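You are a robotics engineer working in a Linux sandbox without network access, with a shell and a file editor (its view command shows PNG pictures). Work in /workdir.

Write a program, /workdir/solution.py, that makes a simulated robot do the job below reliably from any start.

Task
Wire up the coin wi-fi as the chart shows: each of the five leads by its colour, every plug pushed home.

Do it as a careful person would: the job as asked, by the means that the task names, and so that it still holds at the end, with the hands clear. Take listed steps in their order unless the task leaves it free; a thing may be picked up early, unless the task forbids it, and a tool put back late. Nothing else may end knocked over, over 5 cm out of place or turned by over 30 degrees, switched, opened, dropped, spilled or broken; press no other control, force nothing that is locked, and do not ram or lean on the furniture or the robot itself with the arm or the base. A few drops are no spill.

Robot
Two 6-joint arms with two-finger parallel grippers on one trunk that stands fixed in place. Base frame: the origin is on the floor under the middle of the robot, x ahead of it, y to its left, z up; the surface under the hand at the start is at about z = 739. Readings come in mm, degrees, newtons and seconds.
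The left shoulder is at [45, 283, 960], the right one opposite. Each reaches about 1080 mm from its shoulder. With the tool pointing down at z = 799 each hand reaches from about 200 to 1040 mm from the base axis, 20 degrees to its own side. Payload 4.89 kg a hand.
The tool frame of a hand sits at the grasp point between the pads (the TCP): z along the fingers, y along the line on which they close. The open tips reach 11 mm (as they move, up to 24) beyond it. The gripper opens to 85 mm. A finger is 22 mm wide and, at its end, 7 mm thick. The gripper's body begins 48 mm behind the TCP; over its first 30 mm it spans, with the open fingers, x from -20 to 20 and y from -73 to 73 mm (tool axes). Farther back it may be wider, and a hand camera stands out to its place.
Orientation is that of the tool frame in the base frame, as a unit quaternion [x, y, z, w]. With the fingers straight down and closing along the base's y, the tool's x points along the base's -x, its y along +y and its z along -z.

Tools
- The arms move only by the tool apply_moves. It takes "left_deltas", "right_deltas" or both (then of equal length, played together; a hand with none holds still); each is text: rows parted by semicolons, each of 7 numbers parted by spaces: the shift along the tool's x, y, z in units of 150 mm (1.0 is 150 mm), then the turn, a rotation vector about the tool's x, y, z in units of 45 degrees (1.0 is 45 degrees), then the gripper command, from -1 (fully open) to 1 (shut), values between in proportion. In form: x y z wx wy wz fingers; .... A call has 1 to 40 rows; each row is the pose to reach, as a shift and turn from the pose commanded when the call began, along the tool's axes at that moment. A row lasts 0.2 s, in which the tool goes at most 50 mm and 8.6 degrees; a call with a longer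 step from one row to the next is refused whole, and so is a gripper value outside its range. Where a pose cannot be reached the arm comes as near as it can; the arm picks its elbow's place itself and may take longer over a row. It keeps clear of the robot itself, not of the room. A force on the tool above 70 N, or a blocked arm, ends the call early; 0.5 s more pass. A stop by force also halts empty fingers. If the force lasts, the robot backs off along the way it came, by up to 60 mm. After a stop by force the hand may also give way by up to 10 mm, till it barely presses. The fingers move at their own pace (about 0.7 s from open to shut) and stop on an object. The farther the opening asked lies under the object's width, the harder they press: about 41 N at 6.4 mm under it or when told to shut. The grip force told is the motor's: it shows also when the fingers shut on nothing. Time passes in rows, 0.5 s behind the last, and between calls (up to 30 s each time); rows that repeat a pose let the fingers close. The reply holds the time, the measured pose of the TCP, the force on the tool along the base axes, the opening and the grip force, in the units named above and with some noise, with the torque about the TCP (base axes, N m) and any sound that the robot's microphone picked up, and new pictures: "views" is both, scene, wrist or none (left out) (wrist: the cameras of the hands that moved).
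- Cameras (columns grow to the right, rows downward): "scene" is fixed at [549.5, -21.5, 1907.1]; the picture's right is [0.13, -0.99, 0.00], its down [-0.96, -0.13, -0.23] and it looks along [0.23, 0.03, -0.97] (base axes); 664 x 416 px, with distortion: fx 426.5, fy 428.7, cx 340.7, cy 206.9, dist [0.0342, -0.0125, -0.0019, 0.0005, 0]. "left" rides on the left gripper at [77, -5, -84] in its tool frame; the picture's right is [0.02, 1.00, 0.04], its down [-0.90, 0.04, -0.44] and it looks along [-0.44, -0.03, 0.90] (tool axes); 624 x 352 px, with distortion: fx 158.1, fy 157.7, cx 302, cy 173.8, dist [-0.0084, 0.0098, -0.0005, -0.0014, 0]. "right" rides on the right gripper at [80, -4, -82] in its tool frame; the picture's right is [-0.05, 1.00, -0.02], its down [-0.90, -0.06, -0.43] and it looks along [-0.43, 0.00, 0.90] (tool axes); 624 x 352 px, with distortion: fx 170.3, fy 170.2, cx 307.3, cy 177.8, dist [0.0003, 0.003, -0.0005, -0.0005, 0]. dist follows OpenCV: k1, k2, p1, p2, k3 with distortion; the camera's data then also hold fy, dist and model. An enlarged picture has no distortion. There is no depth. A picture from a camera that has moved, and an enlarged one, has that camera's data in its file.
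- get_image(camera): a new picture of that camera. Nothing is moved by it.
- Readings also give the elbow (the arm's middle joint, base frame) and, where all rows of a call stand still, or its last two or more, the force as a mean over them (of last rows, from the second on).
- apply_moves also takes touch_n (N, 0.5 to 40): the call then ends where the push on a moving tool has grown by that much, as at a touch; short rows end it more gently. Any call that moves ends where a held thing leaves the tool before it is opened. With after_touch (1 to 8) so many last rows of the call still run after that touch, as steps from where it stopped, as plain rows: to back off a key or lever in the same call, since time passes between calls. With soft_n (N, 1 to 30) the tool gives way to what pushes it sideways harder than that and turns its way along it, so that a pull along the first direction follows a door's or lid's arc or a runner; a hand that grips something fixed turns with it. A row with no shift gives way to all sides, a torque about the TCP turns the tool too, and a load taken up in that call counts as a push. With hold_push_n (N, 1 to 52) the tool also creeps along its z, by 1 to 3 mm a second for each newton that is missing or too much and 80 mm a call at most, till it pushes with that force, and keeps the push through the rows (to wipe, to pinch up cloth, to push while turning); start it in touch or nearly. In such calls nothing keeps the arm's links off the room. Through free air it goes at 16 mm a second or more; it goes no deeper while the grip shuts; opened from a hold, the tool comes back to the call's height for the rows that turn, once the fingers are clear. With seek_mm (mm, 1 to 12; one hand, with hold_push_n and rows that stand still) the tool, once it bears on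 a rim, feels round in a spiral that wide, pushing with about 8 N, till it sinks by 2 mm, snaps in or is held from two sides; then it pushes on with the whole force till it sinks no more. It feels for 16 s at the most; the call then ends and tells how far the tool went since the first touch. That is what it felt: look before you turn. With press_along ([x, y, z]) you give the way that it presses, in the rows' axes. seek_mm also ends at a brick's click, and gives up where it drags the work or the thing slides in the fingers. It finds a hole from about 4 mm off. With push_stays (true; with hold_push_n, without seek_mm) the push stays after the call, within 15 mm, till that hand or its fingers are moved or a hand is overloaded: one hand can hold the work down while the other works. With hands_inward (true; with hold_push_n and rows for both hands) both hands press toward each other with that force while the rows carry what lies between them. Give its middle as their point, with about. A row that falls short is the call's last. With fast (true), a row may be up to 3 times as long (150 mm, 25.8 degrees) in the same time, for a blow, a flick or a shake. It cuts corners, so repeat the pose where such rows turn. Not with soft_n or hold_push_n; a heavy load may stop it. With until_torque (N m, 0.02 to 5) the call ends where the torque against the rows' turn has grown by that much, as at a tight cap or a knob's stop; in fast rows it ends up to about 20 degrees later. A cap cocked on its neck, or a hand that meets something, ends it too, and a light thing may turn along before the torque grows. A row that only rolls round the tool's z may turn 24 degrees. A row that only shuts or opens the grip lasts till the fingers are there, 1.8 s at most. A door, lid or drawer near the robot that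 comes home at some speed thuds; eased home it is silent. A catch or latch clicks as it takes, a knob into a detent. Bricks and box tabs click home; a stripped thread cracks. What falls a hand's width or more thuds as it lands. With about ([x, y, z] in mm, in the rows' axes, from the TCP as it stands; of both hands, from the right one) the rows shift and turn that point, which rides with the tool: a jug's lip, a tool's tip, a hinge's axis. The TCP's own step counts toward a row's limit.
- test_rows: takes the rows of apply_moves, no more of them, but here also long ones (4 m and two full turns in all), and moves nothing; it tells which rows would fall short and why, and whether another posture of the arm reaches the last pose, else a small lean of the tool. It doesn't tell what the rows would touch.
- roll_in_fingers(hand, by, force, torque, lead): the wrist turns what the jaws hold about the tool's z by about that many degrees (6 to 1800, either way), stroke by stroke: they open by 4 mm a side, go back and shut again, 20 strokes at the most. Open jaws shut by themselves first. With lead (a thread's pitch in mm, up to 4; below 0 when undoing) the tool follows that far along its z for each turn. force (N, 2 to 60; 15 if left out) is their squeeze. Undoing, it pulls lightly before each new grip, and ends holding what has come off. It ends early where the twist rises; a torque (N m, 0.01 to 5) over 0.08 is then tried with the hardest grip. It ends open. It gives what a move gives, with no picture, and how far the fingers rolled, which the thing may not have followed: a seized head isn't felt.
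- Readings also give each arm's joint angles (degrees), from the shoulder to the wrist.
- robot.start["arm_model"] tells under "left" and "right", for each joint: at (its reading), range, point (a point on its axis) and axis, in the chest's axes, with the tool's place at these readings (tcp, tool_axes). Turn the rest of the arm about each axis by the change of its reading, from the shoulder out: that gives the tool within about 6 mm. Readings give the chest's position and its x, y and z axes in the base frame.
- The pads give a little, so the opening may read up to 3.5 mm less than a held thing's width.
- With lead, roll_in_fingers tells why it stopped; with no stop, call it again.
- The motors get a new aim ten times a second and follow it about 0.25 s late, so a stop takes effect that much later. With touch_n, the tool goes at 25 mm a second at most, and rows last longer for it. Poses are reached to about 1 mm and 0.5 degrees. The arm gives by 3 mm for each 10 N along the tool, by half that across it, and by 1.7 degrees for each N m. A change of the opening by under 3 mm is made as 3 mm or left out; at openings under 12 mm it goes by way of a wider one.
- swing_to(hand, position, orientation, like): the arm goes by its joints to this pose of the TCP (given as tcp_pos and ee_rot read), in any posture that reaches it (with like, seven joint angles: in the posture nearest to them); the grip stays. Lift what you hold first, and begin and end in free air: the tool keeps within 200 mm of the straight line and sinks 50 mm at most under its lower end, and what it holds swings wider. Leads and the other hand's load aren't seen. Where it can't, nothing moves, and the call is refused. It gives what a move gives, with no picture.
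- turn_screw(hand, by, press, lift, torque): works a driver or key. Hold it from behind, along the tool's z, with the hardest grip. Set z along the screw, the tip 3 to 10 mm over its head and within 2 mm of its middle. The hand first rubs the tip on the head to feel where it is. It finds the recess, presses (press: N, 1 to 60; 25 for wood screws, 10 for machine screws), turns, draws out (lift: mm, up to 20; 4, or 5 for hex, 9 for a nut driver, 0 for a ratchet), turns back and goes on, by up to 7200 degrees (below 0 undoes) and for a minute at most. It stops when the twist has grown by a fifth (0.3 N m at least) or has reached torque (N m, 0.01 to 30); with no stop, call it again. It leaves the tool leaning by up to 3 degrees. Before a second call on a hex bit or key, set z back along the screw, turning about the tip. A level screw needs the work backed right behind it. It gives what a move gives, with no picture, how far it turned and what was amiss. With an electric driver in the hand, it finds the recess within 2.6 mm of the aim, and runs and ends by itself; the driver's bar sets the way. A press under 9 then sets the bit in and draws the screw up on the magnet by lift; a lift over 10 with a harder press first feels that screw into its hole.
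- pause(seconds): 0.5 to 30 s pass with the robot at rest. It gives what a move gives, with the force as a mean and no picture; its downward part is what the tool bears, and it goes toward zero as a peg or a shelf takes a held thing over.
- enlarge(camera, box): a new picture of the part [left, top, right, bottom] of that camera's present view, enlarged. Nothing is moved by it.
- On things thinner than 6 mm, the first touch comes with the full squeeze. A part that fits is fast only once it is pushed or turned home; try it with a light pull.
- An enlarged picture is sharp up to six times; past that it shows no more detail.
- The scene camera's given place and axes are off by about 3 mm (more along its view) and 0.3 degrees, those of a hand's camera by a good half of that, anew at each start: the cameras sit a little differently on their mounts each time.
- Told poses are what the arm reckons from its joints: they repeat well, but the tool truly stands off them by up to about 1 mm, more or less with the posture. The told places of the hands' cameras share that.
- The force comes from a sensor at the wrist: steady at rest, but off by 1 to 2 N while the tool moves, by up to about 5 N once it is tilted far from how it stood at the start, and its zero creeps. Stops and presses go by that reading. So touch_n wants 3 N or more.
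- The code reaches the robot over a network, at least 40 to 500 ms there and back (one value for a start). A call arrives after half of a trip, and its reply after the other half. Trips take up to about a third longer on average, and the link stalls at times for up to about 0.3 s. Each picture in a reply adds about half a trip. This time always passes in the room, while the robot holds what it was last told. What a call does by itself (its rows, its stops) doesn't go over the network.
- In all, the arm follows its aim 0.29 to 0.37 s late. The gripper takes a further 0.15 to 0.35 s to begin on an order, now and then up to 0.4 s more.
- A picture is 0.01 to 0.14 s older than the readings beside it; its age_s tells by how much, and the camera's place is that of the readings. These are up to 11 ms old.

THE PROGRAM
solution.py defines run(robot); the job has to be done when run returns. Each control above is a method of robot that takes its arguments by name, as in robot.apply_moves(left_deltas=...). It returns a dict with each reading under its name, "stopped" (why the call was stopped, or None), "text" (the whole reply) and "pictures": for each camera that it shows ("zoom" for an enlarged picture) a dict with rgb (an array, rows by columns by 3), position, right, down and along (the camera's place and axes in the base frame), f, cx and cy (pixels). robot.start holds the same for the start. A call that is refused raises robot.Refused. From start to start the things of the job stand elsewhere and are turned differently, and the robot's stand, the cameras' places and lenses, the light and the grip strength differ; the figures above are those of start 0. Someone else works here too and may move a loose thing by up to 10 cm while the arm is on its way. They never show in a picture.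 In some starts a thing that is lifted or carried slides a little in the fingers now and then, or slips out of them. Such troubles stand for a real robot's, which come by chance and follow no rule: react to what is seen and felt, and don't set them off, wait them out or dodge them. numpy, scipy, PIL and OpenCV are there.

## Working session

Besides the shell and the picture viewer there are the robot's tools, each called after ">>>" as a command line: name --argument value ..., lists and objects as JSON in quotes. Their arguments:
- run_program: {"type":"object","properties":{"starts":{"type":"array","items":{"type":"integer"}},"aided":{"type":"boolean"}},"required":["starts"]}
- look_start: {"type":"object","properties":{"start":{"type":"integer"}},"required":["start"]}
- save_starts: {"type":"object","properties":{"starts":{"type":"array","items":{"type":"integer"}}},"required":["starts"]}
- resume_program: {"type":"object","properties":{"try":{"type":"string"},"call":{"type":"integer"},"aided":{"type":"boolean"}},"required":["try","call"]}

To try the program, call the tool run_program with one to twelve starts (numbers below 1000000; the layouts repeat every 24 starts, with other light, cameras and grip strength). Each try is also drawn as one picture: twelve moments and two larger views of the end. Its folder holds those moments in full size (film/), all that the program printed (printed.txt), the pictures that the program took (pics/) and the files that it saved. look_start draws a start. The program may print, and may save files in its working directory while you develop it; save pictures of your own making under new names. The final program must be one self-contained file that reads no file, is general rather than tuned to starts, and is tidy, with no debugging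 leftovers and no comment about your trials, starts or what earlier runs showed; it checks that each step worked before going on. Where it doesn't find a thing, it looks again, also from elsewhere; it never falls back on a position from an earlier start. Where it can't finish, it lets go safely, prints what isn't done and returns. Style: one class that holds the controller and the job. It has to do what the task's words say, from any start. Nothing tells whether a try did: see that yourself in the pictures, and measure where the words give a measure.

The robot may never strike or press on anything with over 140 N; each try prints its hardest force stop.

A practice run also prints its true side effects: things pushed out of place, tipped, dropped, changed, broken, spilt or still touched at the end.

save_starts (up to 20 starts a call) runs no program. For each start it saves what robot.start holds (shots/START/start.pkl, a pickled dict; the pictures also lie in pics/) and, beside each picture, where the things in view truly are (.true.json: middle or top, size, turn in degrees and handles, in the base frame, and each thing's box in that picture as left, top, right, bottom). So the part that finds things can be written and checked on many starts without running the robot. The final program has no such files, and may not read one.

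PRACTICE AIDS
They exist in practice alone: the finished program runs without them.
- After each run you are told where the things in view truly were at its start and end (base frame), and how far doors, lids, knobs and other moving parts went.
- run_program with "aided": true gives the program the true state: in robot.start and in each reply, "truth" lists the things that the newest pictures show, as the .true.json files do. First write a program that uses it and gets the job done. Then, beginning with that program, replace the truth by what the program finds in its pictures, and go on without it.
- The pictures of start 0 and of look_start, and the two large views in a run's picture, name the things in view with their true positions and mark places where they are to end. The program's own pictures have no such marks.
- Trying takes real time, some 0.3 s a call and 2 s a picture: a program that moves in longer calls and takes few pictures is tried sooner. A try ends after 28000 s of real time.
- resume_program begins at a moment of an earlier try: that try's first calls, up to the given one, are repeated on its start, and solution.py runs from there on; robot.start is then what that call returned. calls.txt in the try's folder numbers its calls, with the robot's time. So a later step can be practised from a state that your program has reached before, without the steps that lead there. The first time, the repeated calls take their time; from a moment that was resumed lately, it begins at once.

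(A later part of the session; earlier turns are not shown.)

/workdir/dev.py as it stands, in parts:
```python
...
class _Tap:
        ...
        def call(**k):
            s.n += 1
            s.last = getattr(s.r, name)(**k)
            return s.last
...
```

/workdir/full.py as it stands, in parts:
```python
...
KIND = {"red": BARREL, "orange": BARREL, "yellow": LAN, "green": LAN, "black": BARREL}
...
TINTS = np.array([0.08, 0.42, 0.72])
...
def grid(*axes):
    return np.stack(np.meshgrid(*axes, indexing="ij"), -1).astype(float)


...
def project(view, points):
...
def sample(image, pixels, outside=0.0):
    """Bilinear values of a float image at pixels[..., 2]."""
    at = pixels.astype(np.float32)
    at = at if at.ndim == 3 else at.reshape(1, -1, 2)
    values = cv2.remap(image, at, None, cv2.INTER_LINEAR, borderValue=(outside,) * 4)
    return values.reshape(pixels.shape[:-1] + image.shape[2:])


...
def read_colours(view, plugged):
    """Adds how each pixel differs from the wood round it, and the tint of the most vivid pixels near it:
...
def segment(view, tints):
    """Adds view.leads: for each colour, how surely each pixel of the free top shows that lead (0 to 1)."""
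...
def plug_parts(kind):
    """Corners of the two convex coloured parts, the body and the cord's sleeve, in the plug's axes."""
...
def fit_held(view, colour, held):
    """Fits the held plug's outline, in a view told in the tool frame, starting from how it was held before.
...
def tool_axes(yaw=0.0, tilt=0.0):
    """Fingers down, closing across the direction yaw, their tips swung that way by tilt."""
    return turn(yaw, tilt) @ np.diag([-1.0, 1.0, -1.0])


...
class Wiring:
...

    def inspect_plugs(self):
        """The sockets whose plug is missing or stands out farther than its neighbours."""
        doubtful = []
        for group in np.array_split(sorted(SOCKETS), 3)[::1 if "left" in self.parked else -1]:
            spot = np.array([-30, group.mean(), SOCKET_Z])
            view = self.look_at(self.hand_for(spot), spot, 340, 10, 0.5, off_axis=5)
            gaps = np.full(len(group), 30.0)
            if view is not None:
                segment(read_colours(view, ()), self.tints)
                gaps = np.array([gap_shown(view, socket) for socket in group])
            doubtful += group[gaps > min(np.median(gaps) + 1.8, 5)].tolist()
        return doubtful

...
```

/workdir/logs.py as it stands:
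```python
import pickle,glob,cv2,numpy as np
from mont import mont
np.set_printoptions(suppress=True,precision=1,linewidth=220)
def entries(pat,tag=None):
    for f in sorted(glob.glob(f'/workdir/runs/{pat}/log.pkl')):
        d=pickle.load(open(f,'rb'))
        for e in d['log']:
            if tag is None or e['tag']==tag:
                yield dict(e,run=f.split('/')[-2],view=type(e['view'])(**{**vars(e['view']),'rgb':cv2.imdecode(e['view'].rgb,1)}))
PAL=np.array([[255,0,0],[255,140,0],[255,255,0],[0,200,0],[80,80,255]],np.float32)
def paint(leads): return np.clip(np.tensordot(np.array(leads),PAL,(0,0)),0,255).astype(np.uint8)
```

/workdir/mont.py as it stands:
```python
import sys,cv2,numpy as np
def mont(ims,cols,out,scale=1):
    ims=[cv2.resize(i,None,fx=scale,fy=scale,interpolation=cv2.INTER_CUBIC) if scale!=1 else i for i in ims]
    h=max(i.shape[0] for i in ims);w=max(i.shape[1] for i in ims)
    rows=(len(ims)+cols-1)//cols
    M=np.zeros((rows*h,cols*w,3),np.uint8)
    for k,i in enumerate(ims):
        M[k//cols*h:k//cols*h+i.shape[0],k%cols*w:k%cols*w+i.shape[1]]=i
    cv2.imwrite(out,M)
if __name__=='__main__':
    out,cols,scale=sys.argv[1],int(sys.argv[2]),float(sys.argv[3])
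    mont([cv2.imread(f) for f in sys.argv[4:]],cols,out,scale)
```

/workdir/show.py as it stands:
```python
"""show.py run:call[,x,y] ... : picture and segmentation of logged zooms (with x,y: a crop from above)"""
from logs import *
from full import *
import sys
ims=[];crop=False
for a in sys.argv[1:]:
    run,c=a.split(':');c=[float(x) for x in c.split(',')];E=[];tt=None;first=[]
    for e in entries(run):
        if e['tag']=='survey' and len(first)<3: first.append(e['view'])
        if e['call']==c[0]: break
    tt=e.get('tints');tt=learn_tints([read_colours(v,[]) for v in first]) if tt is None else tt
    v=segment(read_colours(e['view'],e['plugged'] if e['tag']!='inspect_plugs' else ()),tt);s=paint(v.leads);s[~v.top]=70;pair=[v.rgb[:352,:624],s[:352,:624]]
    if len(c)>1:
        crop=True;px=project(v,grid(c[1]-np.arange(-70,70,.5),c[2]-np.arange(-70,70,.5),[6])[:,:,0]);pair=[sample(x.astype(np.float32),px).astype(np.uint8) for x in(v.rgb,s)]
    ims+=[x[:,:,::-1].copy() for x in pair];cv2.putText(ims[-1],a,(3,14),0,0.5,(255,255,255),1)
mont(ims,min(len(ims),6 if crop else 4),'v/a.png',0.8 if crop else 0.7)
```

>>> run_program --starts '[26,28,31,33,35,36]' --aided true

```text
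start 26: the program ran to its end; ended at 1341 s after 622 calls; force stops 7, the hardest at 125 N; side effects: none; picture: runs/012_start26/film.png
truly, at the start (base frame, mm): red lead middle [708.0, 379.0, 737.0]; red plug middle [830.0, 404.0, 740.0], turned -99.0 degrees; red plug middle [779.0, 291.0, 740.0], turned -112.0 degrees; yellow lead middle [625.0, 188.0, 737.0]; yellow plug middle [739.0, 220.0, 740.0], turned -106.0 degrees; yellow plug middle [708.0, 95.0, 740.0], turned -117.0 degrees; black lead middle [698.0, 14.0, 737.0]; black plug middle [808.0, 35.0, 740.0], turned -100.0 degrees; black plug middle [791.0, -33.0, 740.0], turned -93.0 degrees; orange lead middle [701.0, -161.0, 737.0]; orange plug middle [791.0, -155.0, 740.0], turned -126.0 degrees; orange plug middle [803.0, -217.0, 740.0], turned -113.0 degrees; green lead middle [689.0, -259.0, 738.0]; green plug middle [752.0, -166.0, 740.0], turned -68.0 degrees; green plug middle [812.0, -264.0, 740.0], turned -57.0 degrees
truly, at the end (base frame, mm): red lead middle [751.0, 204.0, 757.0]; red plug middle [849.0, 271.0, 779.0], turned -89.0 degrees; red plug middle [849.0, 136.0, 779.0], turned -90.0 degrees; yellow lead middle [773.0, 93.0, 765.0]; yellow plug middle [850.0, 220.0, 779.0], turned -89.0 degrees; yellow plug middle [852.0, -39.0, 779.0], turned -90.0 degrees; black lead middle [757.0, -13.0, 761.0]; black plug middle [848.0, 85.0, 778.0], turned -88.0 degrees; black plug middle [851.0, -89.0, 779.0], turned -89.0 degrees; orange lead middle [773.0, -95.0, 766.0]; orange plug middle [850.0, 36.0, 779.0], turned -90.0 degrees; orange plug middle [852.0, -219.0, 778.0], turned -90.0 degrees; green lead middle [753.0, -202.0, 758.0]; green plug middle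 [852.0, -139.0, 779.0], turned -89.0 degrees; green plug middle [854.0, -269.0, 779.0], turned -90.0 degrees
plugged 10 setbacks 5

start 28: the program ran to its end; ended at 729 s after 366 calls; force stops 0; side effects: none; picture: runs/012_start28/film.png
truly, at the start (base frame, mm): red lead middle [719.0, 379.0, 737.0]; red plug middle [823.0, 321.0, 740.0], turned -128.0 degrees; red plug middle [740.0, 277.0, 740.0], turned -146.0 degrees; yellow lead middle [677.0, 131.0, 737.0]; yellow plug middle [793.0, 172.0, 740.0], turned -82.0 degrees; yellow plug middle [767.0, 69.0, 740.0], turned -98.0 degrees; black lead middle [679.0, -86.0, 738.0]; black plug middle [729.0, 41.0, 740.0], turned -48.0 degrees; black plug middle [804.0, -136.0, 740.0], turned -87.0 degrees; orange lead middle [690.0, -127.0, 737.0]; orange plug middle [747.0, -34.0, 740.0], turned -84.0 degrees; orange plug middle [823.0, -187.0, 740.0], turned -100.0 degrees; green lead middle [714.0, -262.0, 737.0]; green plug middle [817.0, -264.0, 740.0], turned -123.0 degrees; green plug middle [800.0, -348.0, 740.0], turned -117.0 degrees
truly, at the end (base frame, mm): red lead middle [754.0, 216.0, 758.0]; red plug middle [851.0, 281.0, 780.0], turned -91.0 degrees; red plug middle [850.0, 146.0, 780.0], turned -91.0 degrees; yellow lead middle [774.0, 103.0, 762.0]; yellow plug middle [852.0, 231.0, 780.0], turned -90.0 degrees; yellow plug middle [849.0, -29.0, 780.0], turned -91.0 degrees; black lead middle [754.0, 8.0, 757.0]; black plug middle [848.0, 96.0, 779.0], turned -91.0 degrees; black plug middle [846.0, -79.0, 779.0], turned -91.0 degrees; orange lead middle [771.0, -82.0, 761.0]; orange plug middle [848.0, 46.0, 780.0], turned -91.0 degrees; orange plug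 middle [845.0, -208.0, 779.0], turned -92.0 degrees; green lead middle [748.0, -190.0, 758.0]; green plug middle [848.0, -129.0, 779.0], turned -90.0 degrees; green plug middle [847.0, -259.0, 780.0], turned -91.0 degrees
plugged 10 setbacks 0

start 31: the program ran to its end; ended at 1043 s after 481 calls; force stops 0; side effects: none; picture: runs/012_start31/film.png
truly, at the start (base frame, mm): red lead middle [703.0, 225.0, 739.0]; red plug middle [727.0, 319.0, 742.0], turned -55.0 degrees; red plug middle [828.0, 266.0, 742.0], turned -54.0 degrees; yellow lead middle [750.0, -45.0, 739.0]; yellow plug middle [806.0, 8.0, 742.0], turned -80.0 degrees; yellow plug middle [862.0, 3.0, 742.0], turned -39.0 degrees; black lead middle [652.0, -179.0, 741.0]; black plug middle [704.0, -98.0, 743.0], turned -58.0 degrees; black plug middle [749.0, -120.0, 743.0], turned -43.0 degrees; orange lead middle [730.0, -201.0, 740.0]; orange plug middle [841.0, -180.0, 742.0], turned -100.0 degrees; orange plug middle [821.0, -232.0, 742.0], turned -79.0 degrees; green lead middle [719.0, -291.0, 739.0]; green plug middle [825.0, -204.0, 742.0], turned -69.0 degrees; green plug middle [810.0, -328.0, 742.0], turned -63.0 degrees
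truly, at the end (base frame, mm): red lead middle [774.0, 149.0, 758.0]; red plug middle [872.0, 215.0, 781.0], turned -91.0 degrees; red plug middle [870.0, 80.0, 781.0], turned -91.0 degrees; yellow lead middle [794.0, 39.0, 766.0]; yellow plug middle [872.0, 165.0, 781.0], turned -90.0 degrees; yellow plug middle [870.0, -95.0, 781.0], turned -91.0 degrees; black lead middle [776.0, -63.0, 759.0]; black plug middle [870.0, 30.0, 781.0], turned -91.0 degrees; black plug middle [867.0, -145.0, 781.0], turned -91.0 degrees; orange lead middle [791.0, -149.0, 770.0]; orange plug middle [869.0, -20.0, 781.0], turned -90.0 degrees; orange plug middle [865.0, -275.0, 782.0], turned -91.0 degrees; green lead middle [768.0, -255.0, 760.0]; green plug middle [868.0, -195.0, 782.0], turned -91.0 degrees; green plug middle [866.0, -325.0, 781.0], turned -91.0 degrees
plugged 10 setbacks 4

start 33: the program ran to its end; ended at 724 s after 391 calls; force stops 5, the hardest at 106 N; side effects: none; picture: runs/012_start33/film.png
truly, at the start (base frame, mm): red lead middle [685.0, 225.0, 751.0]; red plug middle [752.0, 329.0, 754.0], turned -65.0 degrees; red plug middle [806.0, 189.0, 754.0], turned -67.0 degrees; yellow lead middle [715.0, 35.0, 753.0]; yellow plug middle [799.0, 115.0, 755.0], turned -70.0 degrees; yellow plug middle [829.0, 19.0, 754.0], turned -74.0 degrees; black lead middle [741.0, 49.0, 752.0]; black plug middle [858.0, 60.0, 754.0], turned -110.0 degrees; black plug middle [814.0, -38.0, 754.0], turned -111.0 degrees; orange lead middle [738.0, -73.0, 754.0]; orange plug middle [860.0, -33.0, 755.0], turned -101.0 degrees; orange plug middle [796.0, -193.0, 754.0], turned -129.0 degrees; green lead middle [628.0, -206.0, 751.0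]; green plug middle [746.0, -211.0, 754.0], turned -121.0 degrees; green plug middle [671.0, -329.0, 754.0], turned -140.0 degrees
truly, at the end (base frame, mm): red lead middle [819.0, 223.0, 772.0]; red plug middle [927.0, 270.0, 793.0], turned -100.0 degrees; red plug middle [903.0, 137.0, 793.0], turned -100.0 degrees; yellow lead middle [819.0, 107.0, 783.0]; yellow plug middle [920.0, 221.0, 793.0], turned -99.0 degrees; yellow plug middle [875.0, -35.0, 793.0], turned -100.0 degrees; black lead middle [787.0, 25.0, 778.0]; black plug middle [892.0, 88.0, 794.0], turned -98.0 degrees; black plug middle [862.0, -83.0, 793.0], turned -103.0 degrees; orange lead middle [786.0, -75.0, 778.0]; orange plug middle [885.0, 38.0, 793.0], turned -98.0 degrees; orange plug middle [842.0, -212.0, 793.0], turned -101.0 degrees; green lead middle [748.0, -181.0, 772.0]; green plug middle [857.0, -134.0, 794.0], turned -100.0 degrees; green plug middle [835.0, -262.0, 793.0], turned -100.0 degrees
plugged 10 setbacks 0

start 35: the program ran to its end; ended at 844 s after 450 calls; force stops 0; side effects: none; picture: runs/012_start35/film.png
truly, at the start (base frame, mm): red lead middle [717.0, 276.0, 733.0]; red plug middle [813.0, 337.0, 736.0], turned -84.0 degrees; red plug middle [815.0, 263.0, 736.0], turned -51.0 degrees; yellow lead middle [713.0, 74.0, 733.0]; yellow plug middle [794.0, 130.0, 736.0], turned -91.0 degrees; yellow plug middle [837.0, 52.0, 736.0], turned -80.0 degrees; black lead middle [743.0, -57.0, 733.0]; black plug middle [822.0, 26.0, 736.0], turned -76.0 degrees; black plug middle [864.0, -106.0, 736.0], turned -90.0 degrees; orange lead middle [726.0, -172.0, 733.0]; orange plug middle [843.0, -181.0, 736.0], turned -128.0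 degrees; orange plug middle [792.0, -248.0, 736.0], turned -104.0 degrees; green lead middle [690.0, -162.0, 734.0]; green plug middle [812.0, -185.0, 736.0], turned -136.0 degrees; green plug middle [675.0, -305.0, 736.0], turned -167.0 degrees
truly, at the end (base frame, mm): red lead middle [764.0, 192.0, 754.0]; red plug middle [859.0, 259.0, 775.0], turned -87.0 degrees; red plug middle [864.0, 124.0, 775.0], turned -87.0 degrees; yellow lead middle [792.0, 76.0, 757.0]; yellow plug middle [863.0, 208.0, 775.0], turned -86.0 degrees; yellow plug middle [875.0, -51.0, 775.0], turned -88.0 degrees; black lead middle [783.0, -24.0, 751.0]; black plug middle [868.0, 74.0, 776.0], turned -87.0 degrees; black plug middle [877.0, -101.0, 775.0], turned -87.0 degrees; orange lead middle [798.0, -111.0, 761.0]; orange plug middle [870.0, 23.0, 775.0], turned -85.0 degrees; orange plug middle [883.0, -231.0, 775.0], turned -88.0 degrees; green lead middle [788.0, -217.0, 756.0]; green plug middle [881.0, -151.0, 775.0], turned -87.0 degrees; green plug middle [887.0, -281.0, 775.0], turned -87.0 degrees
plugged 10 setbacks 1

start 36: the program ran to its end; ended at 980 s after 482 calls; force stops 0; side effects: none; picture: runs/012_start36/film.png
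truly, at the start (base frame, mm): red lead middle [634.0, 149.0, 743.0]; red plug middle [694.0, 239.0, 745.0], turned -59.0 degrees; red plug middle [751.0, 158.0, 745.0], turned -81.0 degrees; yellow lead middle [702.0, 142.0, 742.0]; yellow plug middle [794.0, 212.0, 745.0], turned -79.0 degrees; yellow plug middle [813.0, 114.0, 745.0], turned -79.0 degrees; black lead middle [757.0, 36.0, 742.0]; black plug middle [855.0, 75.0, 745.0], turned -106.0 degrees; black plug middle [856.0, -51.0, 745.0], turned -114.0 degrees; orange lead middle [654.0, -139.0, 743.0]; orange plug middle [752.0, -94.0, 745.0], turned -85.0 degrees; orange plug middle [757.0, -155.0, 745.0], turned -75.0 degrees; green lead middle [657.0, -188.0, 742.0]; green plug middle [783.0, -134.0, 745.0], turned -89.0 degrees; green plug middle [729.0, -280.0, 745.0], turned -113.0 degrees
truly, at the end (base frame, mm): red lead middle [780.0, 203.0, 763.0]; red plug middle [878.0, 275.0, 785.0], turned -92.0 degrees; red plug middle [873.0, 141.0, 784.0], turned -93.0 degrees; yellow lead middle [795.0, 98.0, 776.0]; yellow plug middle [877.0, 225.0, 784.0], turned -92.0 degrees; yellow plug middle [867.0, -34.0, 784.0], turned -92.0 degrees; black lead middle [774.0, 7.0, 762.0]; black plug middle [870.0, 90.0, 784.0], turned -92.0 degrees; black plug middle [864.0, -84.0, 784.0], turned -92.0 degrees; orange lead middle [785.0, -83.0, 768.0]; orange plug middle [869.0, 40.0, 784.0], turned -91.0 degrees; orange plug middle [858.0, -214.0, 784.0], turned -93.0 degrees; green lead middle [765.0, -193.0, 762.0]; green plug middle [864.0, -134.0, 783.0], turned -92.0 degrees; green plug middle [859.0, -264.0, 784.0], turned -93.0 degrees
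plugged 10 setbacks 2
```

```bash
cd /workdir && python summ.py -b runs/012_* | cut -c1-330
```

```text
== runs/012_start26
#155 o125 (-54,-64,-22) .91 wNone FAIL
#202 g-50 (-25,8,22) .93 TOW w2.10 TOUCH@tow
  ! #215 r t=463 p=[-112.0, -42.6, 151.7] ypr=[16.3, 4.6, 0.3] F=[33.0, 7.1, -31.7] w=13.1  row 2 (right hand): the force on the tool passed its limit at 113 N (the readings are from after th
  ! #217 r t=465 p=[-104.6, -30.8, 159.9] ypr=[14.9, 4.7, -0.9] F=[21.1, -3.9, -24.7] w=13.6  row 3 (right hand): the force on the tool passed its limit at 103 N (the readings are from after th
  ! #219 r t=468 p=[-116.1, -45.1, 152.4] ypr=[12.5, 7.1, -1.2] F=[24.6, 9.5, -21.4] w=14.7  row 3 (right hand): the force on the tool passed its limit at 84 N (the readings are from after the
  ! #252 r t=538 p=[-114.2, -195.1, 382.8] ypr=[0.1, 0.3, -0.2] F=[0.7, -0.0, 0.7] w=14.0 pop
   > survey [1]
#362 y50 (-33,324,-8) .28 NOTSEEN FAIL
   > survey [1]
#369 y50 (-33,324,-8) .29 NOTSEEN FAIL
   > survey [2]
#380 y50 (-125,349,150) .25 NOTSEEN FAIL
   > survey [2]
  home 0.8 4.0 2.5 1.2 0.8 30.0 -0.0 -0.0 1.5 -0.0
#438 PRESS_ON [-130] PUSH_ANEW -1 -0 0 6 13 14 22 25 29 32 34 2
#454 PRESS_ON [125] PUSH_ANEW -1 -0 -1 FAIL
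#467 o125 (-17,9,-38) .82 TOW w2.30 TOUCH@tow
  ! #480 r t=1026 p=[-131.6, 24.8, 158.1] ypr=[5.3, 4.9, 1.5] F=[30.2, 14.0, -24.9] w=14.5  row 3 (right hand): the force on the tool passed its limit at 125 N (the readings are from after th
  ! #482 r t=1028 p=[-117.9, 37.8, 173.3] ypr=[5.1, 4.9, 1.2] F=[22.4, 0.2, -26.8] w=13.6  row 3 (right hand): the force on the tool passed its limit at 103 N (the readings are from after th
  ! #484 r t=1030 p=[-127.0, 24.8, 162.7] ypr=[4.1, 6.1, 1.7] F=[21.1, 11.4, -20.4] w=11.3  row 3 (right hand): the force on the tool passed its limit at 85 N (the readings are from after the
#487 o125 (-29,25,22) .91 !row 4 (right hand): the force on the tool passed i TOW w0.00 FAIL
#505 o125 (-48,42,-22) .94 TOW w2.30 TOUCH@tow !pop
  ! #517 l t=1104 p=[-105.6, 395.4, 386.7] ypr=[-0.3, -0.8, -0.6] F=[0.2, -1.0, -0.5] w=14.0 thud
  home -0.0 1.2 0.2 0.8 -0.2 1.5 0.5 1.2 2.5 30.0
#556 PRESS_ON [0] PUSH_ANEW -0 -1 -1 FAIL
#569 b0 (-94,-16,-30) .77 TOW w2.80
  home 0.5 0.8 2.0 0.8 0.8 -0.2 -0.2 -0.0 1.2 0.2
== runs/012_start28
#124 g-180 (-62,-250,-38) .94 TOW w2.80
  home -1.2 -0.2 -0.5 0.5 -0.5 0.5 1.2 1.8 2.5 2.5
== runs/012_start31
y50 (-12,157,52) .99 NOTSEEN FAIL
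y50 (-12,157,52) .99 NOTSEEN FAIL
   > survey [1]
#163 y50 (-24,165,-8) .97 TOW w2.80
#216 b175 (-164,80,52) .67 w12.0 NOHOLD PUT_DOWN FAIL
#271 g-180 (-57,-179,30) .91 TOW w2.80
#324 o125 (-26,-38,-8) .99 w0.00 FAIL
#342 o125 (-25,-39,-8) .99 TOW w2.80
#428 o-130 (-145,-115,-82) .88 TOW w2.00
  home 0.2 -0.2 1.0 0.5 0.8 -0.0 0.2 1.0 2.5 1.5
== runs/012_start33
#249 g-50 (-95,-152,-22) .93 TOW w2.90
#339 y50 (-55,101,-38) .94 TOW w15.1 TOUCH@tow
  ! #351 l t=651 p=[-133.8, 127.7, 152.8] ypr=[-18.1, 4.3, -0.7] F=[27.8, -6.6, -22.6] w=25.5  row 2 (left hand): the force on the tool passed its limit at 102 N (the readings are from after the
  ! #353 l t=652 p=[-112.9, 119.6, 173.5] ypr=[-13.5, 3.8, -1.1] F=[19.2, 1.5, -20.5] w=26.4  row 4 (left hand): the force on the tool passed its limit at 106 N (the readings are from after the
  ! #355 l t=654 p=[-129.1, 131.1, 159.5] ypr=[-12.2, 5.5, -1.5] F=[23.5, -6.9, -22.2] w=21.5  row 3 (left hand): the force on the tool passed its limit at 106 N (the readings are from after the
#358 y50 (-131,99,-60) .99 !row 5 (left hand): the force on the tool passed it !row 5 (left hand): the force on the tool passed it w15.1 TOUCH@fetch l t22 .72 @-9.8 6 5 10 14 11 15*(0.1,-0.4,0.8) 18 1
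  home 0.2 0.8 0.5 1.5 1.0 1.5 0.8 -0.0 0.8 1.8
== runs/012_start35
#183 b175 (-51,133,15) .94 w11.7 l t10 .31 @-5.2 6 16 21 30 30 29 25 15 5 PUSH_ANEW 0 0 0 RESISTS_PULL 0 NOHOLD PUT_DOWN FAIL
#261 o125 (-41,-87,-38) .97 TOW w3.30
#281 o125 (-118,-116,0) .96 TOW w3.30
#396 g-50 (-70,-2,30) .91 TOW w2.40
  home 1.2 0.2 1.5 0.8 1.8 1.8 0.8 2.5 1.8 1.2
== runs/012_start36
#217 g-180 (-130,-206,-22) .91 TOW w6.40
#271 y50 (-50,193,-15) .76 TOW w2.90
#291 r360 (-204,362,82) .79 TOW w0.00 FAIL
#309 r360 (-205,362,82) .81 TOW w0.00 FAIL
   > survey [1]
#325 g-50 (-91,-48,30) .85 TOW w3.20
#378 y50 (-160,175,-52) .92 TOW w2.30
#430 r360 (-200,340,90) .87 TOW w2.90
  home -1.8 -1.2 -1.8 -0.0 -0.5 -1.5 1.5 2.5 2.2 1.0
```

```bash
cd /workdir && cat > ex.sh <<'EOF'
#!/bin/bash
# ex.sh run from to
awk -v a="#$2" -v b="#$3" '$1==a{p=1} p{print} $1==b{exit}' runs/$1/log.txt | sed 's/^ *//; s/\.0,/,/g; s/, /,/g' | cut -c1-${4:-135}
EOF
chmod +x ex.sh; ./ex.sh 012_start26 204 222; echo; ./ex.sh 012_start33 340 353; ls runs/012_start26/pics | tr '\n' ' ' | cut -c1-300; timeout 200 python show.py 012_start26:203 012_start33:340 012_start26:468 012_start26:506
```

```text
#204 zoom right look_closely
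< look_closely [{colour=green place=[-27.2,7.9,6.0] yaw=24.20 score=0.81 socket=-50},<v>]
> tow [right,{colour=green place=[-27.2,7.9,6.0] yaw=24.20 score=0.81 socket=-50},<v>] 
> pinch [right,[-85.1,-18.2,24.3],M,19.00] 
#205 r t=442 p=[-85.4,-18.9,154.5] ypr=[24.2,-0.1,0.1] F=[0.5,-0.3,1.1] w=19.6   
#206 r t=444 p=[-84.8,-17.8,94.2] ypr=[24.2,-0.1,0.1] F=[0.1,-0,1.1] w=19.6   
#207 r t=447 p=[-84.8,-17.9,33.0] ypr=[24.2,-0.1,0.1] F=[0.7,-0.2,0.1] w=19.6   
#208 r t=450 p=[-85.2,-17.9,25.4] ypr=[24.2,-0.1,0.1] F=[1,-1,2.2] w=19.6  row 9 (right hand): TOUCH 
#209 r t=451 p=[-85.1,-18,26.4] ypr=[24.2,-0.1,0.1] F=[1.2,-0.8,1.2] w=19.6   
#210 r t=453 p=[-85,-18,26.4] ypr=[24.2,-0.1,0.1] F=[0.9,-0.7,1.2] w=2.1   
< pinch 2.10
> free_spot [{colour=green place=[-27.2,7.9,6.0] yaw=24.20 score=0.81 socket=-50},64,[-91,-20.8,6.0]] 
< free_spot [-160,-35.8,6.0]
#211 r t=455 p=[-116.7,-32.9,32.2] ypr=[24.1,0.2,-0.4] F=[1.1,-0.1,0.0] w=2.1   
#212 r t=457 p=[-128.4,-34.6,35.7] ypr=[18.7,0.6,-0.7] F=[5,-0.9,2.0] w=2.1  row 3 (right hand): TOUCH 
#213 r t=460 p=[-127,-34.9,36.5] ypr=[18.6,0.8,-0.8] F=[3.7,0.7,1.1] w=14.0   
#214 r t=462 p=[-118.6,-35.9,149.1] ypr=[18.5,2.3,-0.3] F=[46.3,0.9,-43.4] w=14.5   
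< tow True
< fetch True
> survey [0] 
#215 r t=463 p=[-112,-42.6,151.7] ypr=[16.3,4.6,0.3] F=[33,7.1,-31.7] w=13.1  row 2 (right hand): the force on the tool passed its limi
#216 zoom right survey
#217 r t=465 p=[-104.6,-30.8,159.9] ypr=[14.9,4.7,-0.9] F=[21.1,-3.9,-24.7] w=13.6  row 3 (right hand): the force on the tool passed it
#218 zoom right survey
#219 r t=468 p=[-116.1,-45.1,152.4] ypr=[12.5,7.1,-1.2] F=[24.6,9.5,-21.4] w=14.7  row 3 (right hand): the force on the tool passed its
#220 l t=472 p=[-107.3,394.8,380.0] ypr=[-0.1,-0.2,-0.1] F=[-0.1,-0.8,-0.6] w=23.7   
#221 zoom left survey
< survey r225(-69,374,-22,0.94) r360(-16,490,-8,0.95) y50(-149,168,-38,0.68) y310(-111,307,-15,0.95) g-50(-24,-32,30,0.64)
> fetch [{colour=yellow place=[-111,306.9,6.0] yaw=-15.00 score=0.95 socket=310 doubt=0.00}] 
> look_closely [left,{colour=yellow place=[-111,306.9,6.0] yaw=-15.00 score=0.95 socket=310 doubt=0.00}] 
#222 l t=475 p=[-139.5,320,244.1] ypr=[-15,0,-0.1] F=[-0.1,-0.4,0.2] w=23.7   

#340 zoom left look_closely
< look_closely [{colour=yellow place=[-55.9,100.6,6.0] yaw=-40.09 score=0.90 socket=50},<v>]
> tow [left,{colour=yellow place=[-55.9,100.6,6.0] yaw=-40.09 score=0.90 socket=50},<v>] 
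> pinch [left,[-81.1,121.9,24.3],M,29.00] 
#341 l t=631 p=[-80.8,121.9,154.6] ypr=[-40,0.2,0.1] F=[0,0.4,0.1] w=29.6   
#342 l t=633 p=[-81.1,121.4,94.4] ypr=[-40,0.1,0.0] F=[0.1,0.5,0.2] w=29.6   
#343 l t=636 p=[-81.3,122.2,33.4] ypr=[-40,0.1,0.0] F=[-0.1,0.5,-0.6] w=29.6   
#344 l t=639 p=[-81.3,122.1,23.3] ypr=[-40,0.1,0.0] F=[0.2,0.3,0.9] w=29.6  row 12 (left hand): TOUCH 
#345 l t=640 p=[-81.3,122.3,24.5] ypr=[-40,0.1,0.0] F=[-0.1,0.5,0.6] w=29.6   
#346 l t=641 p=[-81.3,122.2,24.6] ypr=[-40,0.1,0.0] F=[0.1,0.5,0.6] w=15.1   
< pinch 15.10
> free_spot [{colour=yellow place=[-55.9,100.6,6.0] yaw=-40.09 score=0.90 socket=50},33,[-109.4,145.7,6.0]] 
< free_spot [-190,100.7,6.0]
#347 l t=643 p=[-107.4,144.2,32.3] ypr=[-40,-0.3,-0.1] F=[-0.3,0.2,-0.1] w=15.1   
#348 l t=646 p=[-151.8,120.8,37.3] ypr=[-18.6,-0,0.0] F=[1.5,0.3,0.4] w=15.1  row 7 (left hand): TOUCH 
#349 l t=648 p=[-151,120.9,37.3] ypr=[-18.7,0.1,0.0] F=[2.3,0.1,0.7] w=26.4   
#350 l t=650 p=[-139.2,120.5,152.5] ypr=[-19.1,2.1,-0.2] F=[48.8,-6.7,-41.3] w=26.1   
< tow True
< fetch True
> survey [0] 
#351 l t=651 p=[-133.8,127.7,152.8] ypr=[-18.1,4.3,-0.7] F=[27.8,-6.6,-22.6] w=25.5  row 2 (left hand): the force on the tool passed it
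#352 zoom left survey
#353 l t=652 p=[-112.9,119.6,173.5] ypr=[-13.5,3.8,-1.1] F=[19.2,1.5,-20.5] w=26.4  row 4 (left hand): the force on the tool passed its
000_left.json 000_left.png 000_right.json 000_right.png 000_scene.json 000_scene.png 004_scene.json 004_scene.png 006_zoom.json 006_zoom.png 009_zoom.json 009_zoom.png 011_zoom.json 011_zoom.png 016_zoom.json 016_zoom.png 019_zoom.json 019_zoom.png 021_zoom.json 021_zoom.png 026_zoom.json 026_zoom.p
```

View /workdir/v/a.png

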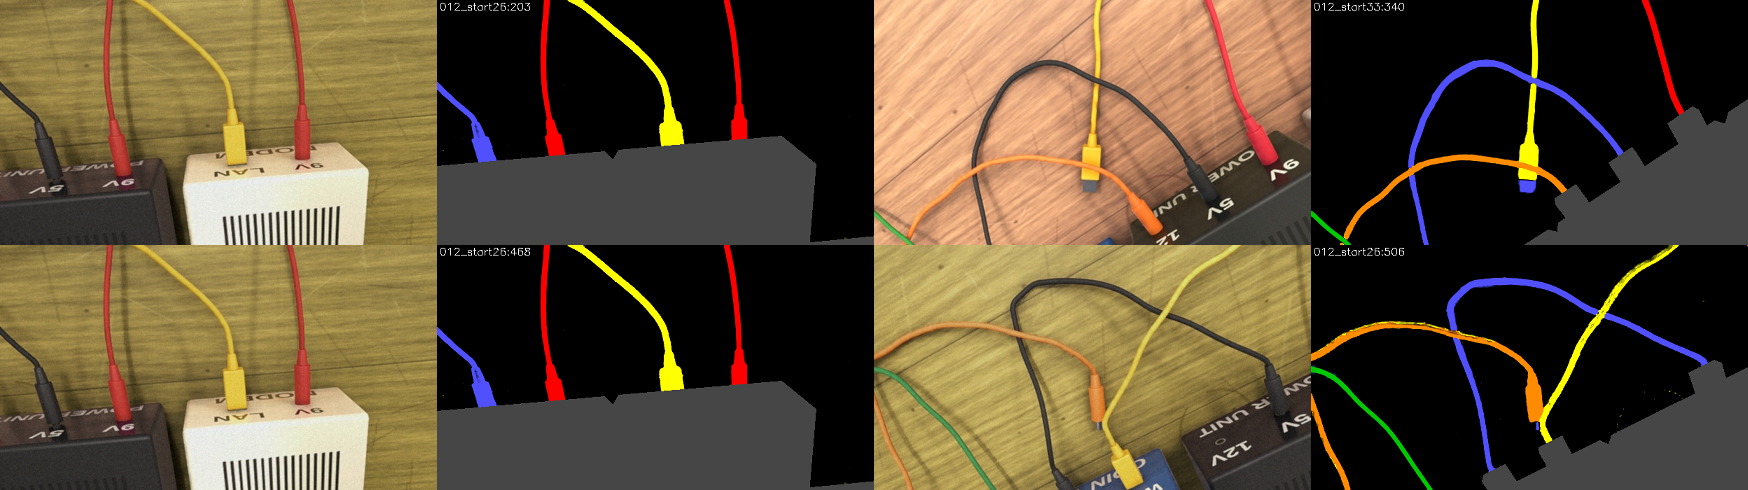

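```bash
cd /workdir && ./ex.sh 012_start31 226 231 150; echo; ./ex.sh 012_start31 325 334; echo; ./ex.sh 012_start36 292 300; echo; ./ex.sh 012_start26 156 162; grep -h "zoom.*check_hold" runs/012_start35/log.txt | tr -d '\n' | cut -c1-300
```

```text
#226 zoom left check_hold
< check_hold None
> put_down [left,{colour=black place=[-165.4,83.3,6.0] yaw=55.12 score=0.96 socket=175},{front=[-15.2,0,27.6] tilt=18}] 
> free_spot [{colour=black place=[-165.4,83.3,6.0] yaw=55.12 score=0.96 socket=175},39,[-175.4,175.4,0.0]] 
< free_spot [-175,175.4,6.0]
#227 l t=487 p=[-199,176,92.8] ypr=[-0.1,18.1,0.3] F=[-0.5,0.3,0.8] w=11.5   
#228 l t=493 p=[-197.9,175.1,27.8] ypr=[-0.1,18.1,0.3] F=[-1.4,0.4,1.4] w=11.5  row 24 (left hand): TOUCH 
#229 l t=494 p=[-198.1,176.4,27.6] ypr=[-0.1,18.1,0.3] F=[-1.6,-0,0.5] w=23.5   
#230 l t=496 p=[-243,176.9,163.0] ypr=[-0.2,18.1,0.2] F=[-1.1,0.4,-0.2] w=23.5   
< put_down None
< fetch False
> survey [0] 
#231 l t=500 p=[-110.2,386.9,380.7] ypr=[0.1,0,-0.1] F=[0.4,0.9,-0.7] w=23.5   

#325 r t=699 p=[-57.5,-37.6,244.8] ypr=[-7.4,0.1,-0.2] F=[-0.3,0.1,-1.0] w=26.9   
#326 zoom right look_closely
< look_closely [{colour=orange place=[-25.3,-38.7,6.0] yaw=-10.11 score=0.92 socket=125},<v>]
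> pinch [right,[-53,-33.7,26.5],M,22.00] 
#327 r t=702 p=[-116.8,-23,139.0] ypr=[-10.4,29.8,0.3] F=[-1.3,0.1,-0.6] w=21.6   
#328 r t=703 p=[-87.1,-28.4,87.1] ypr=[-10.1,29.9,-0.2] F=[-0.9,0.7,-0.2] w=21.6   
#329 r t=706 p=[-58.6,-32.8,35.5] ypr=[-10,30,-0.1] F=[-1.2,0.4,-1.2] w=21.6   
#330 r t=709 p=[-55.8,-32.9,30.5] ypr=[-10,30,-0.2] F=[-1.4,0.4,0.3] w=21.6  row 8 (right hand): TOUCH 
#331 r t=710 p=[-55.8,-32.8,31.5] ypr=[-10,30,-0.2] F=[-1.5,0.4,-0.7] w=21.6   
#332 r t=712 p=[-55.7,-32.4,34.2] ypr=[-10.2,30.1,-0.0] F=[-2.3,0.5,4.2] w=0.0   
< pinch 0.00
#333 r t=714 p=[-55.8,-32.5,34.5] ypr=[-10,30,-0.2] F=[-0.7,0.3,-0.3] w=12.0   
#334 r t=716 p=[-122.5,-20.8,151.3] ypr=[-10.2,30,-0.0] F=[-1.3,0.7,-1.0] w=12.0   

#292 l t=586 p=[-208.6,331.3,244.5] ypr=[80.1,0.2,0.0] F=[-0.1,-0.8,0.0] w=14.8   
#293 zoom left look_closely
< look_closely [{colour=red place=[-202,361.6,6.0] yaw=85.84 score=0.82 socket=360},<v>]
> tow [left,{colour=red place=[-202,361.6,6.0] yaw=85.84 score=0.82 socket=360},<v>] 
> pinch [left,[-212.4,233,24.3],M,19.00] 
#294 l t=588 p=[-213.2,232.7,153.9] ypr=[85.7,0.1,0.3] F=[0.1,-0.9,-0.2] w=18.9   
#295 l t=589 p=[-212.3,232.9,94.3] ypr=[85.7,-0,0.3] F=[-0.2,-1,0.0] w=18.9   
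#296 l t=593 p=[-212.6,233.1,33.4] ypr=[85.7,-0.3,-0.3] F=[0.1,-0.9,-0.1] w=18.9   
#297 l t=596 p=[-212.3,232.8,24.0] ypr=[86.2,0.2,-0.2] F=[0.1,-0.9,1.1] w=18.9  row 12 (left hand): TOUCH 
#298 l t=597 p=[-212.3,232.8,24.2] ypr=[86.2,0.2,-0.2] F=[0.2,-0.7,0.5] w=18.9   
#299 l t=598 p=[-212.3,232.7,24.4] ypr=[86.2,0.2,-0.2] F=[0.3,-0.9,0.1] w=0.0   
< pinch 0.00
#300 l t=600 p=[-212.3,232.8,24.4] ypr=[86.2,0.2,-0.2] F=[-0.3,-0.5,0.1] w=12.0   

#156 r t=330 p=[-91.2,-54.6,247.7] ypr=[-22.4,-0.1,0.1] F=[0.6,-0.3,-0.1] w=23.7   
#157 zoom right look_closely
< look_closely [{colour=orange place=[-52.4,-60.2,6.0] yaw=-19.18 score=0.95 socket=125},<v>]
> pinch [right,[-74.7,-52.5,26.5],M,30.00] 
#158 r t=333 p=[-112.3,-40.2,150.6] ypr=[-19.1,17.8,0.0] F=[1.4,-1.3,0.8] w=29.7   
#159 r t=334 p=[-95.1,-45.2,93.2] ypr=[-19.1,17.7,-0.1] F=[0.2,-1.5,-0.1] w=29.7   
#160 r t=338 p=[-77,-51.8,38.6] ypr=[-19.1,17.7,-0.1] F=[0.3,-1.3,0.7] w=29.7  row 13 (right hand): TOUCH 
< pinch None
#161 r t=340 p=[-77.9,-51.7,38.6] ypr=[-19.1,17.7,-0.1] F=[0.9,-1.9,0.3] w=41.6   
#162 r t=342 p=[-117.8,-38.2,162.8] ypr=[-19.1,18,0.1] F=[-0.2,-1.2,0.4] w=41.6   
    #37 zoom right check_hold    #67 zoom left check_hold    #99 zoom right check_hold    #130 zoom left check_hold    #162 zoom left check_hold    #194 zoom left check_hold    #216 zoom left check_hold    #239 zoom left check_hold    #313 zoom right check_hold    #344 zoom left check_hold    #374 z
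```

```bash
cd /workdir && cat > show.py <<'EOF'
"""show.py run:call[,x,y] ... : picture and segmentation of logged zooms (with x,y: a crop from above)"""
from logs import *
from full import *
import sys
ims=[]
for a in sys.argv[1:]:
    run,c=a.split(':');c=[float(x) for x in c.split(',')]
    e=next(e for e in entries(run) if e['call']>=c[0]);v=e['view']
    if e['tag']=='check_hold':
        v.eye,v.axes=e['mount'].eye,e['mount'].axes;col=e['plug'].colour;f=fit_held(v,col,e['held']);print(a,f.front.round(1),f.tilt,round(f.score,2),e['held'].front.round(1),e['held'].tilt,[t['tilt'] for t in e['truth'] if t['colour']==col])
        s=v.rgb.copy()
        for part in plug_parts(KIND[col]): cv2.polylines(s,[(cv2.convexHull(project(v,part@tool_axes(0,f.tilt)+f.front).astype(np.float32))*8).astype(np.int32)],True,(0,255,255),1,cv2.LINE_AA,3)
        pair=[x[36:316,172:452] for x in(v.rgb,s)]
    else:
        v=segment(read_colours(v,e['plugged'] if e['tag']!='inspect_plugs' else ()),e['tints'] if e['tints'] is not None else TINTS);s=paint(v.leads);s[~v.top]=70
        if len(c)==1: c+=[*(e['plug'].place[:2]-[40,0] if 'plug' in e else e['point'][:2]),110]
        r=c[3] if len(c)>3 else 70;k=np.linspace(-r,r,280)
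        px=project(v,grid(c[1]-k,c[2]-k,[6])[:,:,0]);pair=[sample(x.astype(np.float32),px).astype(np.uint8) for x in(v.rgb,s)]
    ims+=[x[:,:,::-1].copy() for x in pair];cv2.putText(ims[-1],f"{run[4:]} #{e['call']}",(3,14),0,0.5,(255,255,255),1)
mont(ims,min(len(ims),6),'v/a.png',0.9)
EOF
timeout 250 python show.py 012_start31:226 012_start35:194 012_start35:216 012_start31:326 012_start36:293,-210,290,110 012_start26:157
```

```text
012_start31:226 [-16.5  -1.8  26.7] 18.75 0.25 [-15.2   0.   27.6] 18 [73, 92]
012_start35:194 [-21.7   2.   21.9] 10.5 0.31 [-15.5  -0.   28.6] 18 [72, 90]
012_start35:216 [-25.7   7.6  18.3] 11.25 0.19 [-21.7   2.   21.9] 10.5 [87, 90]
```

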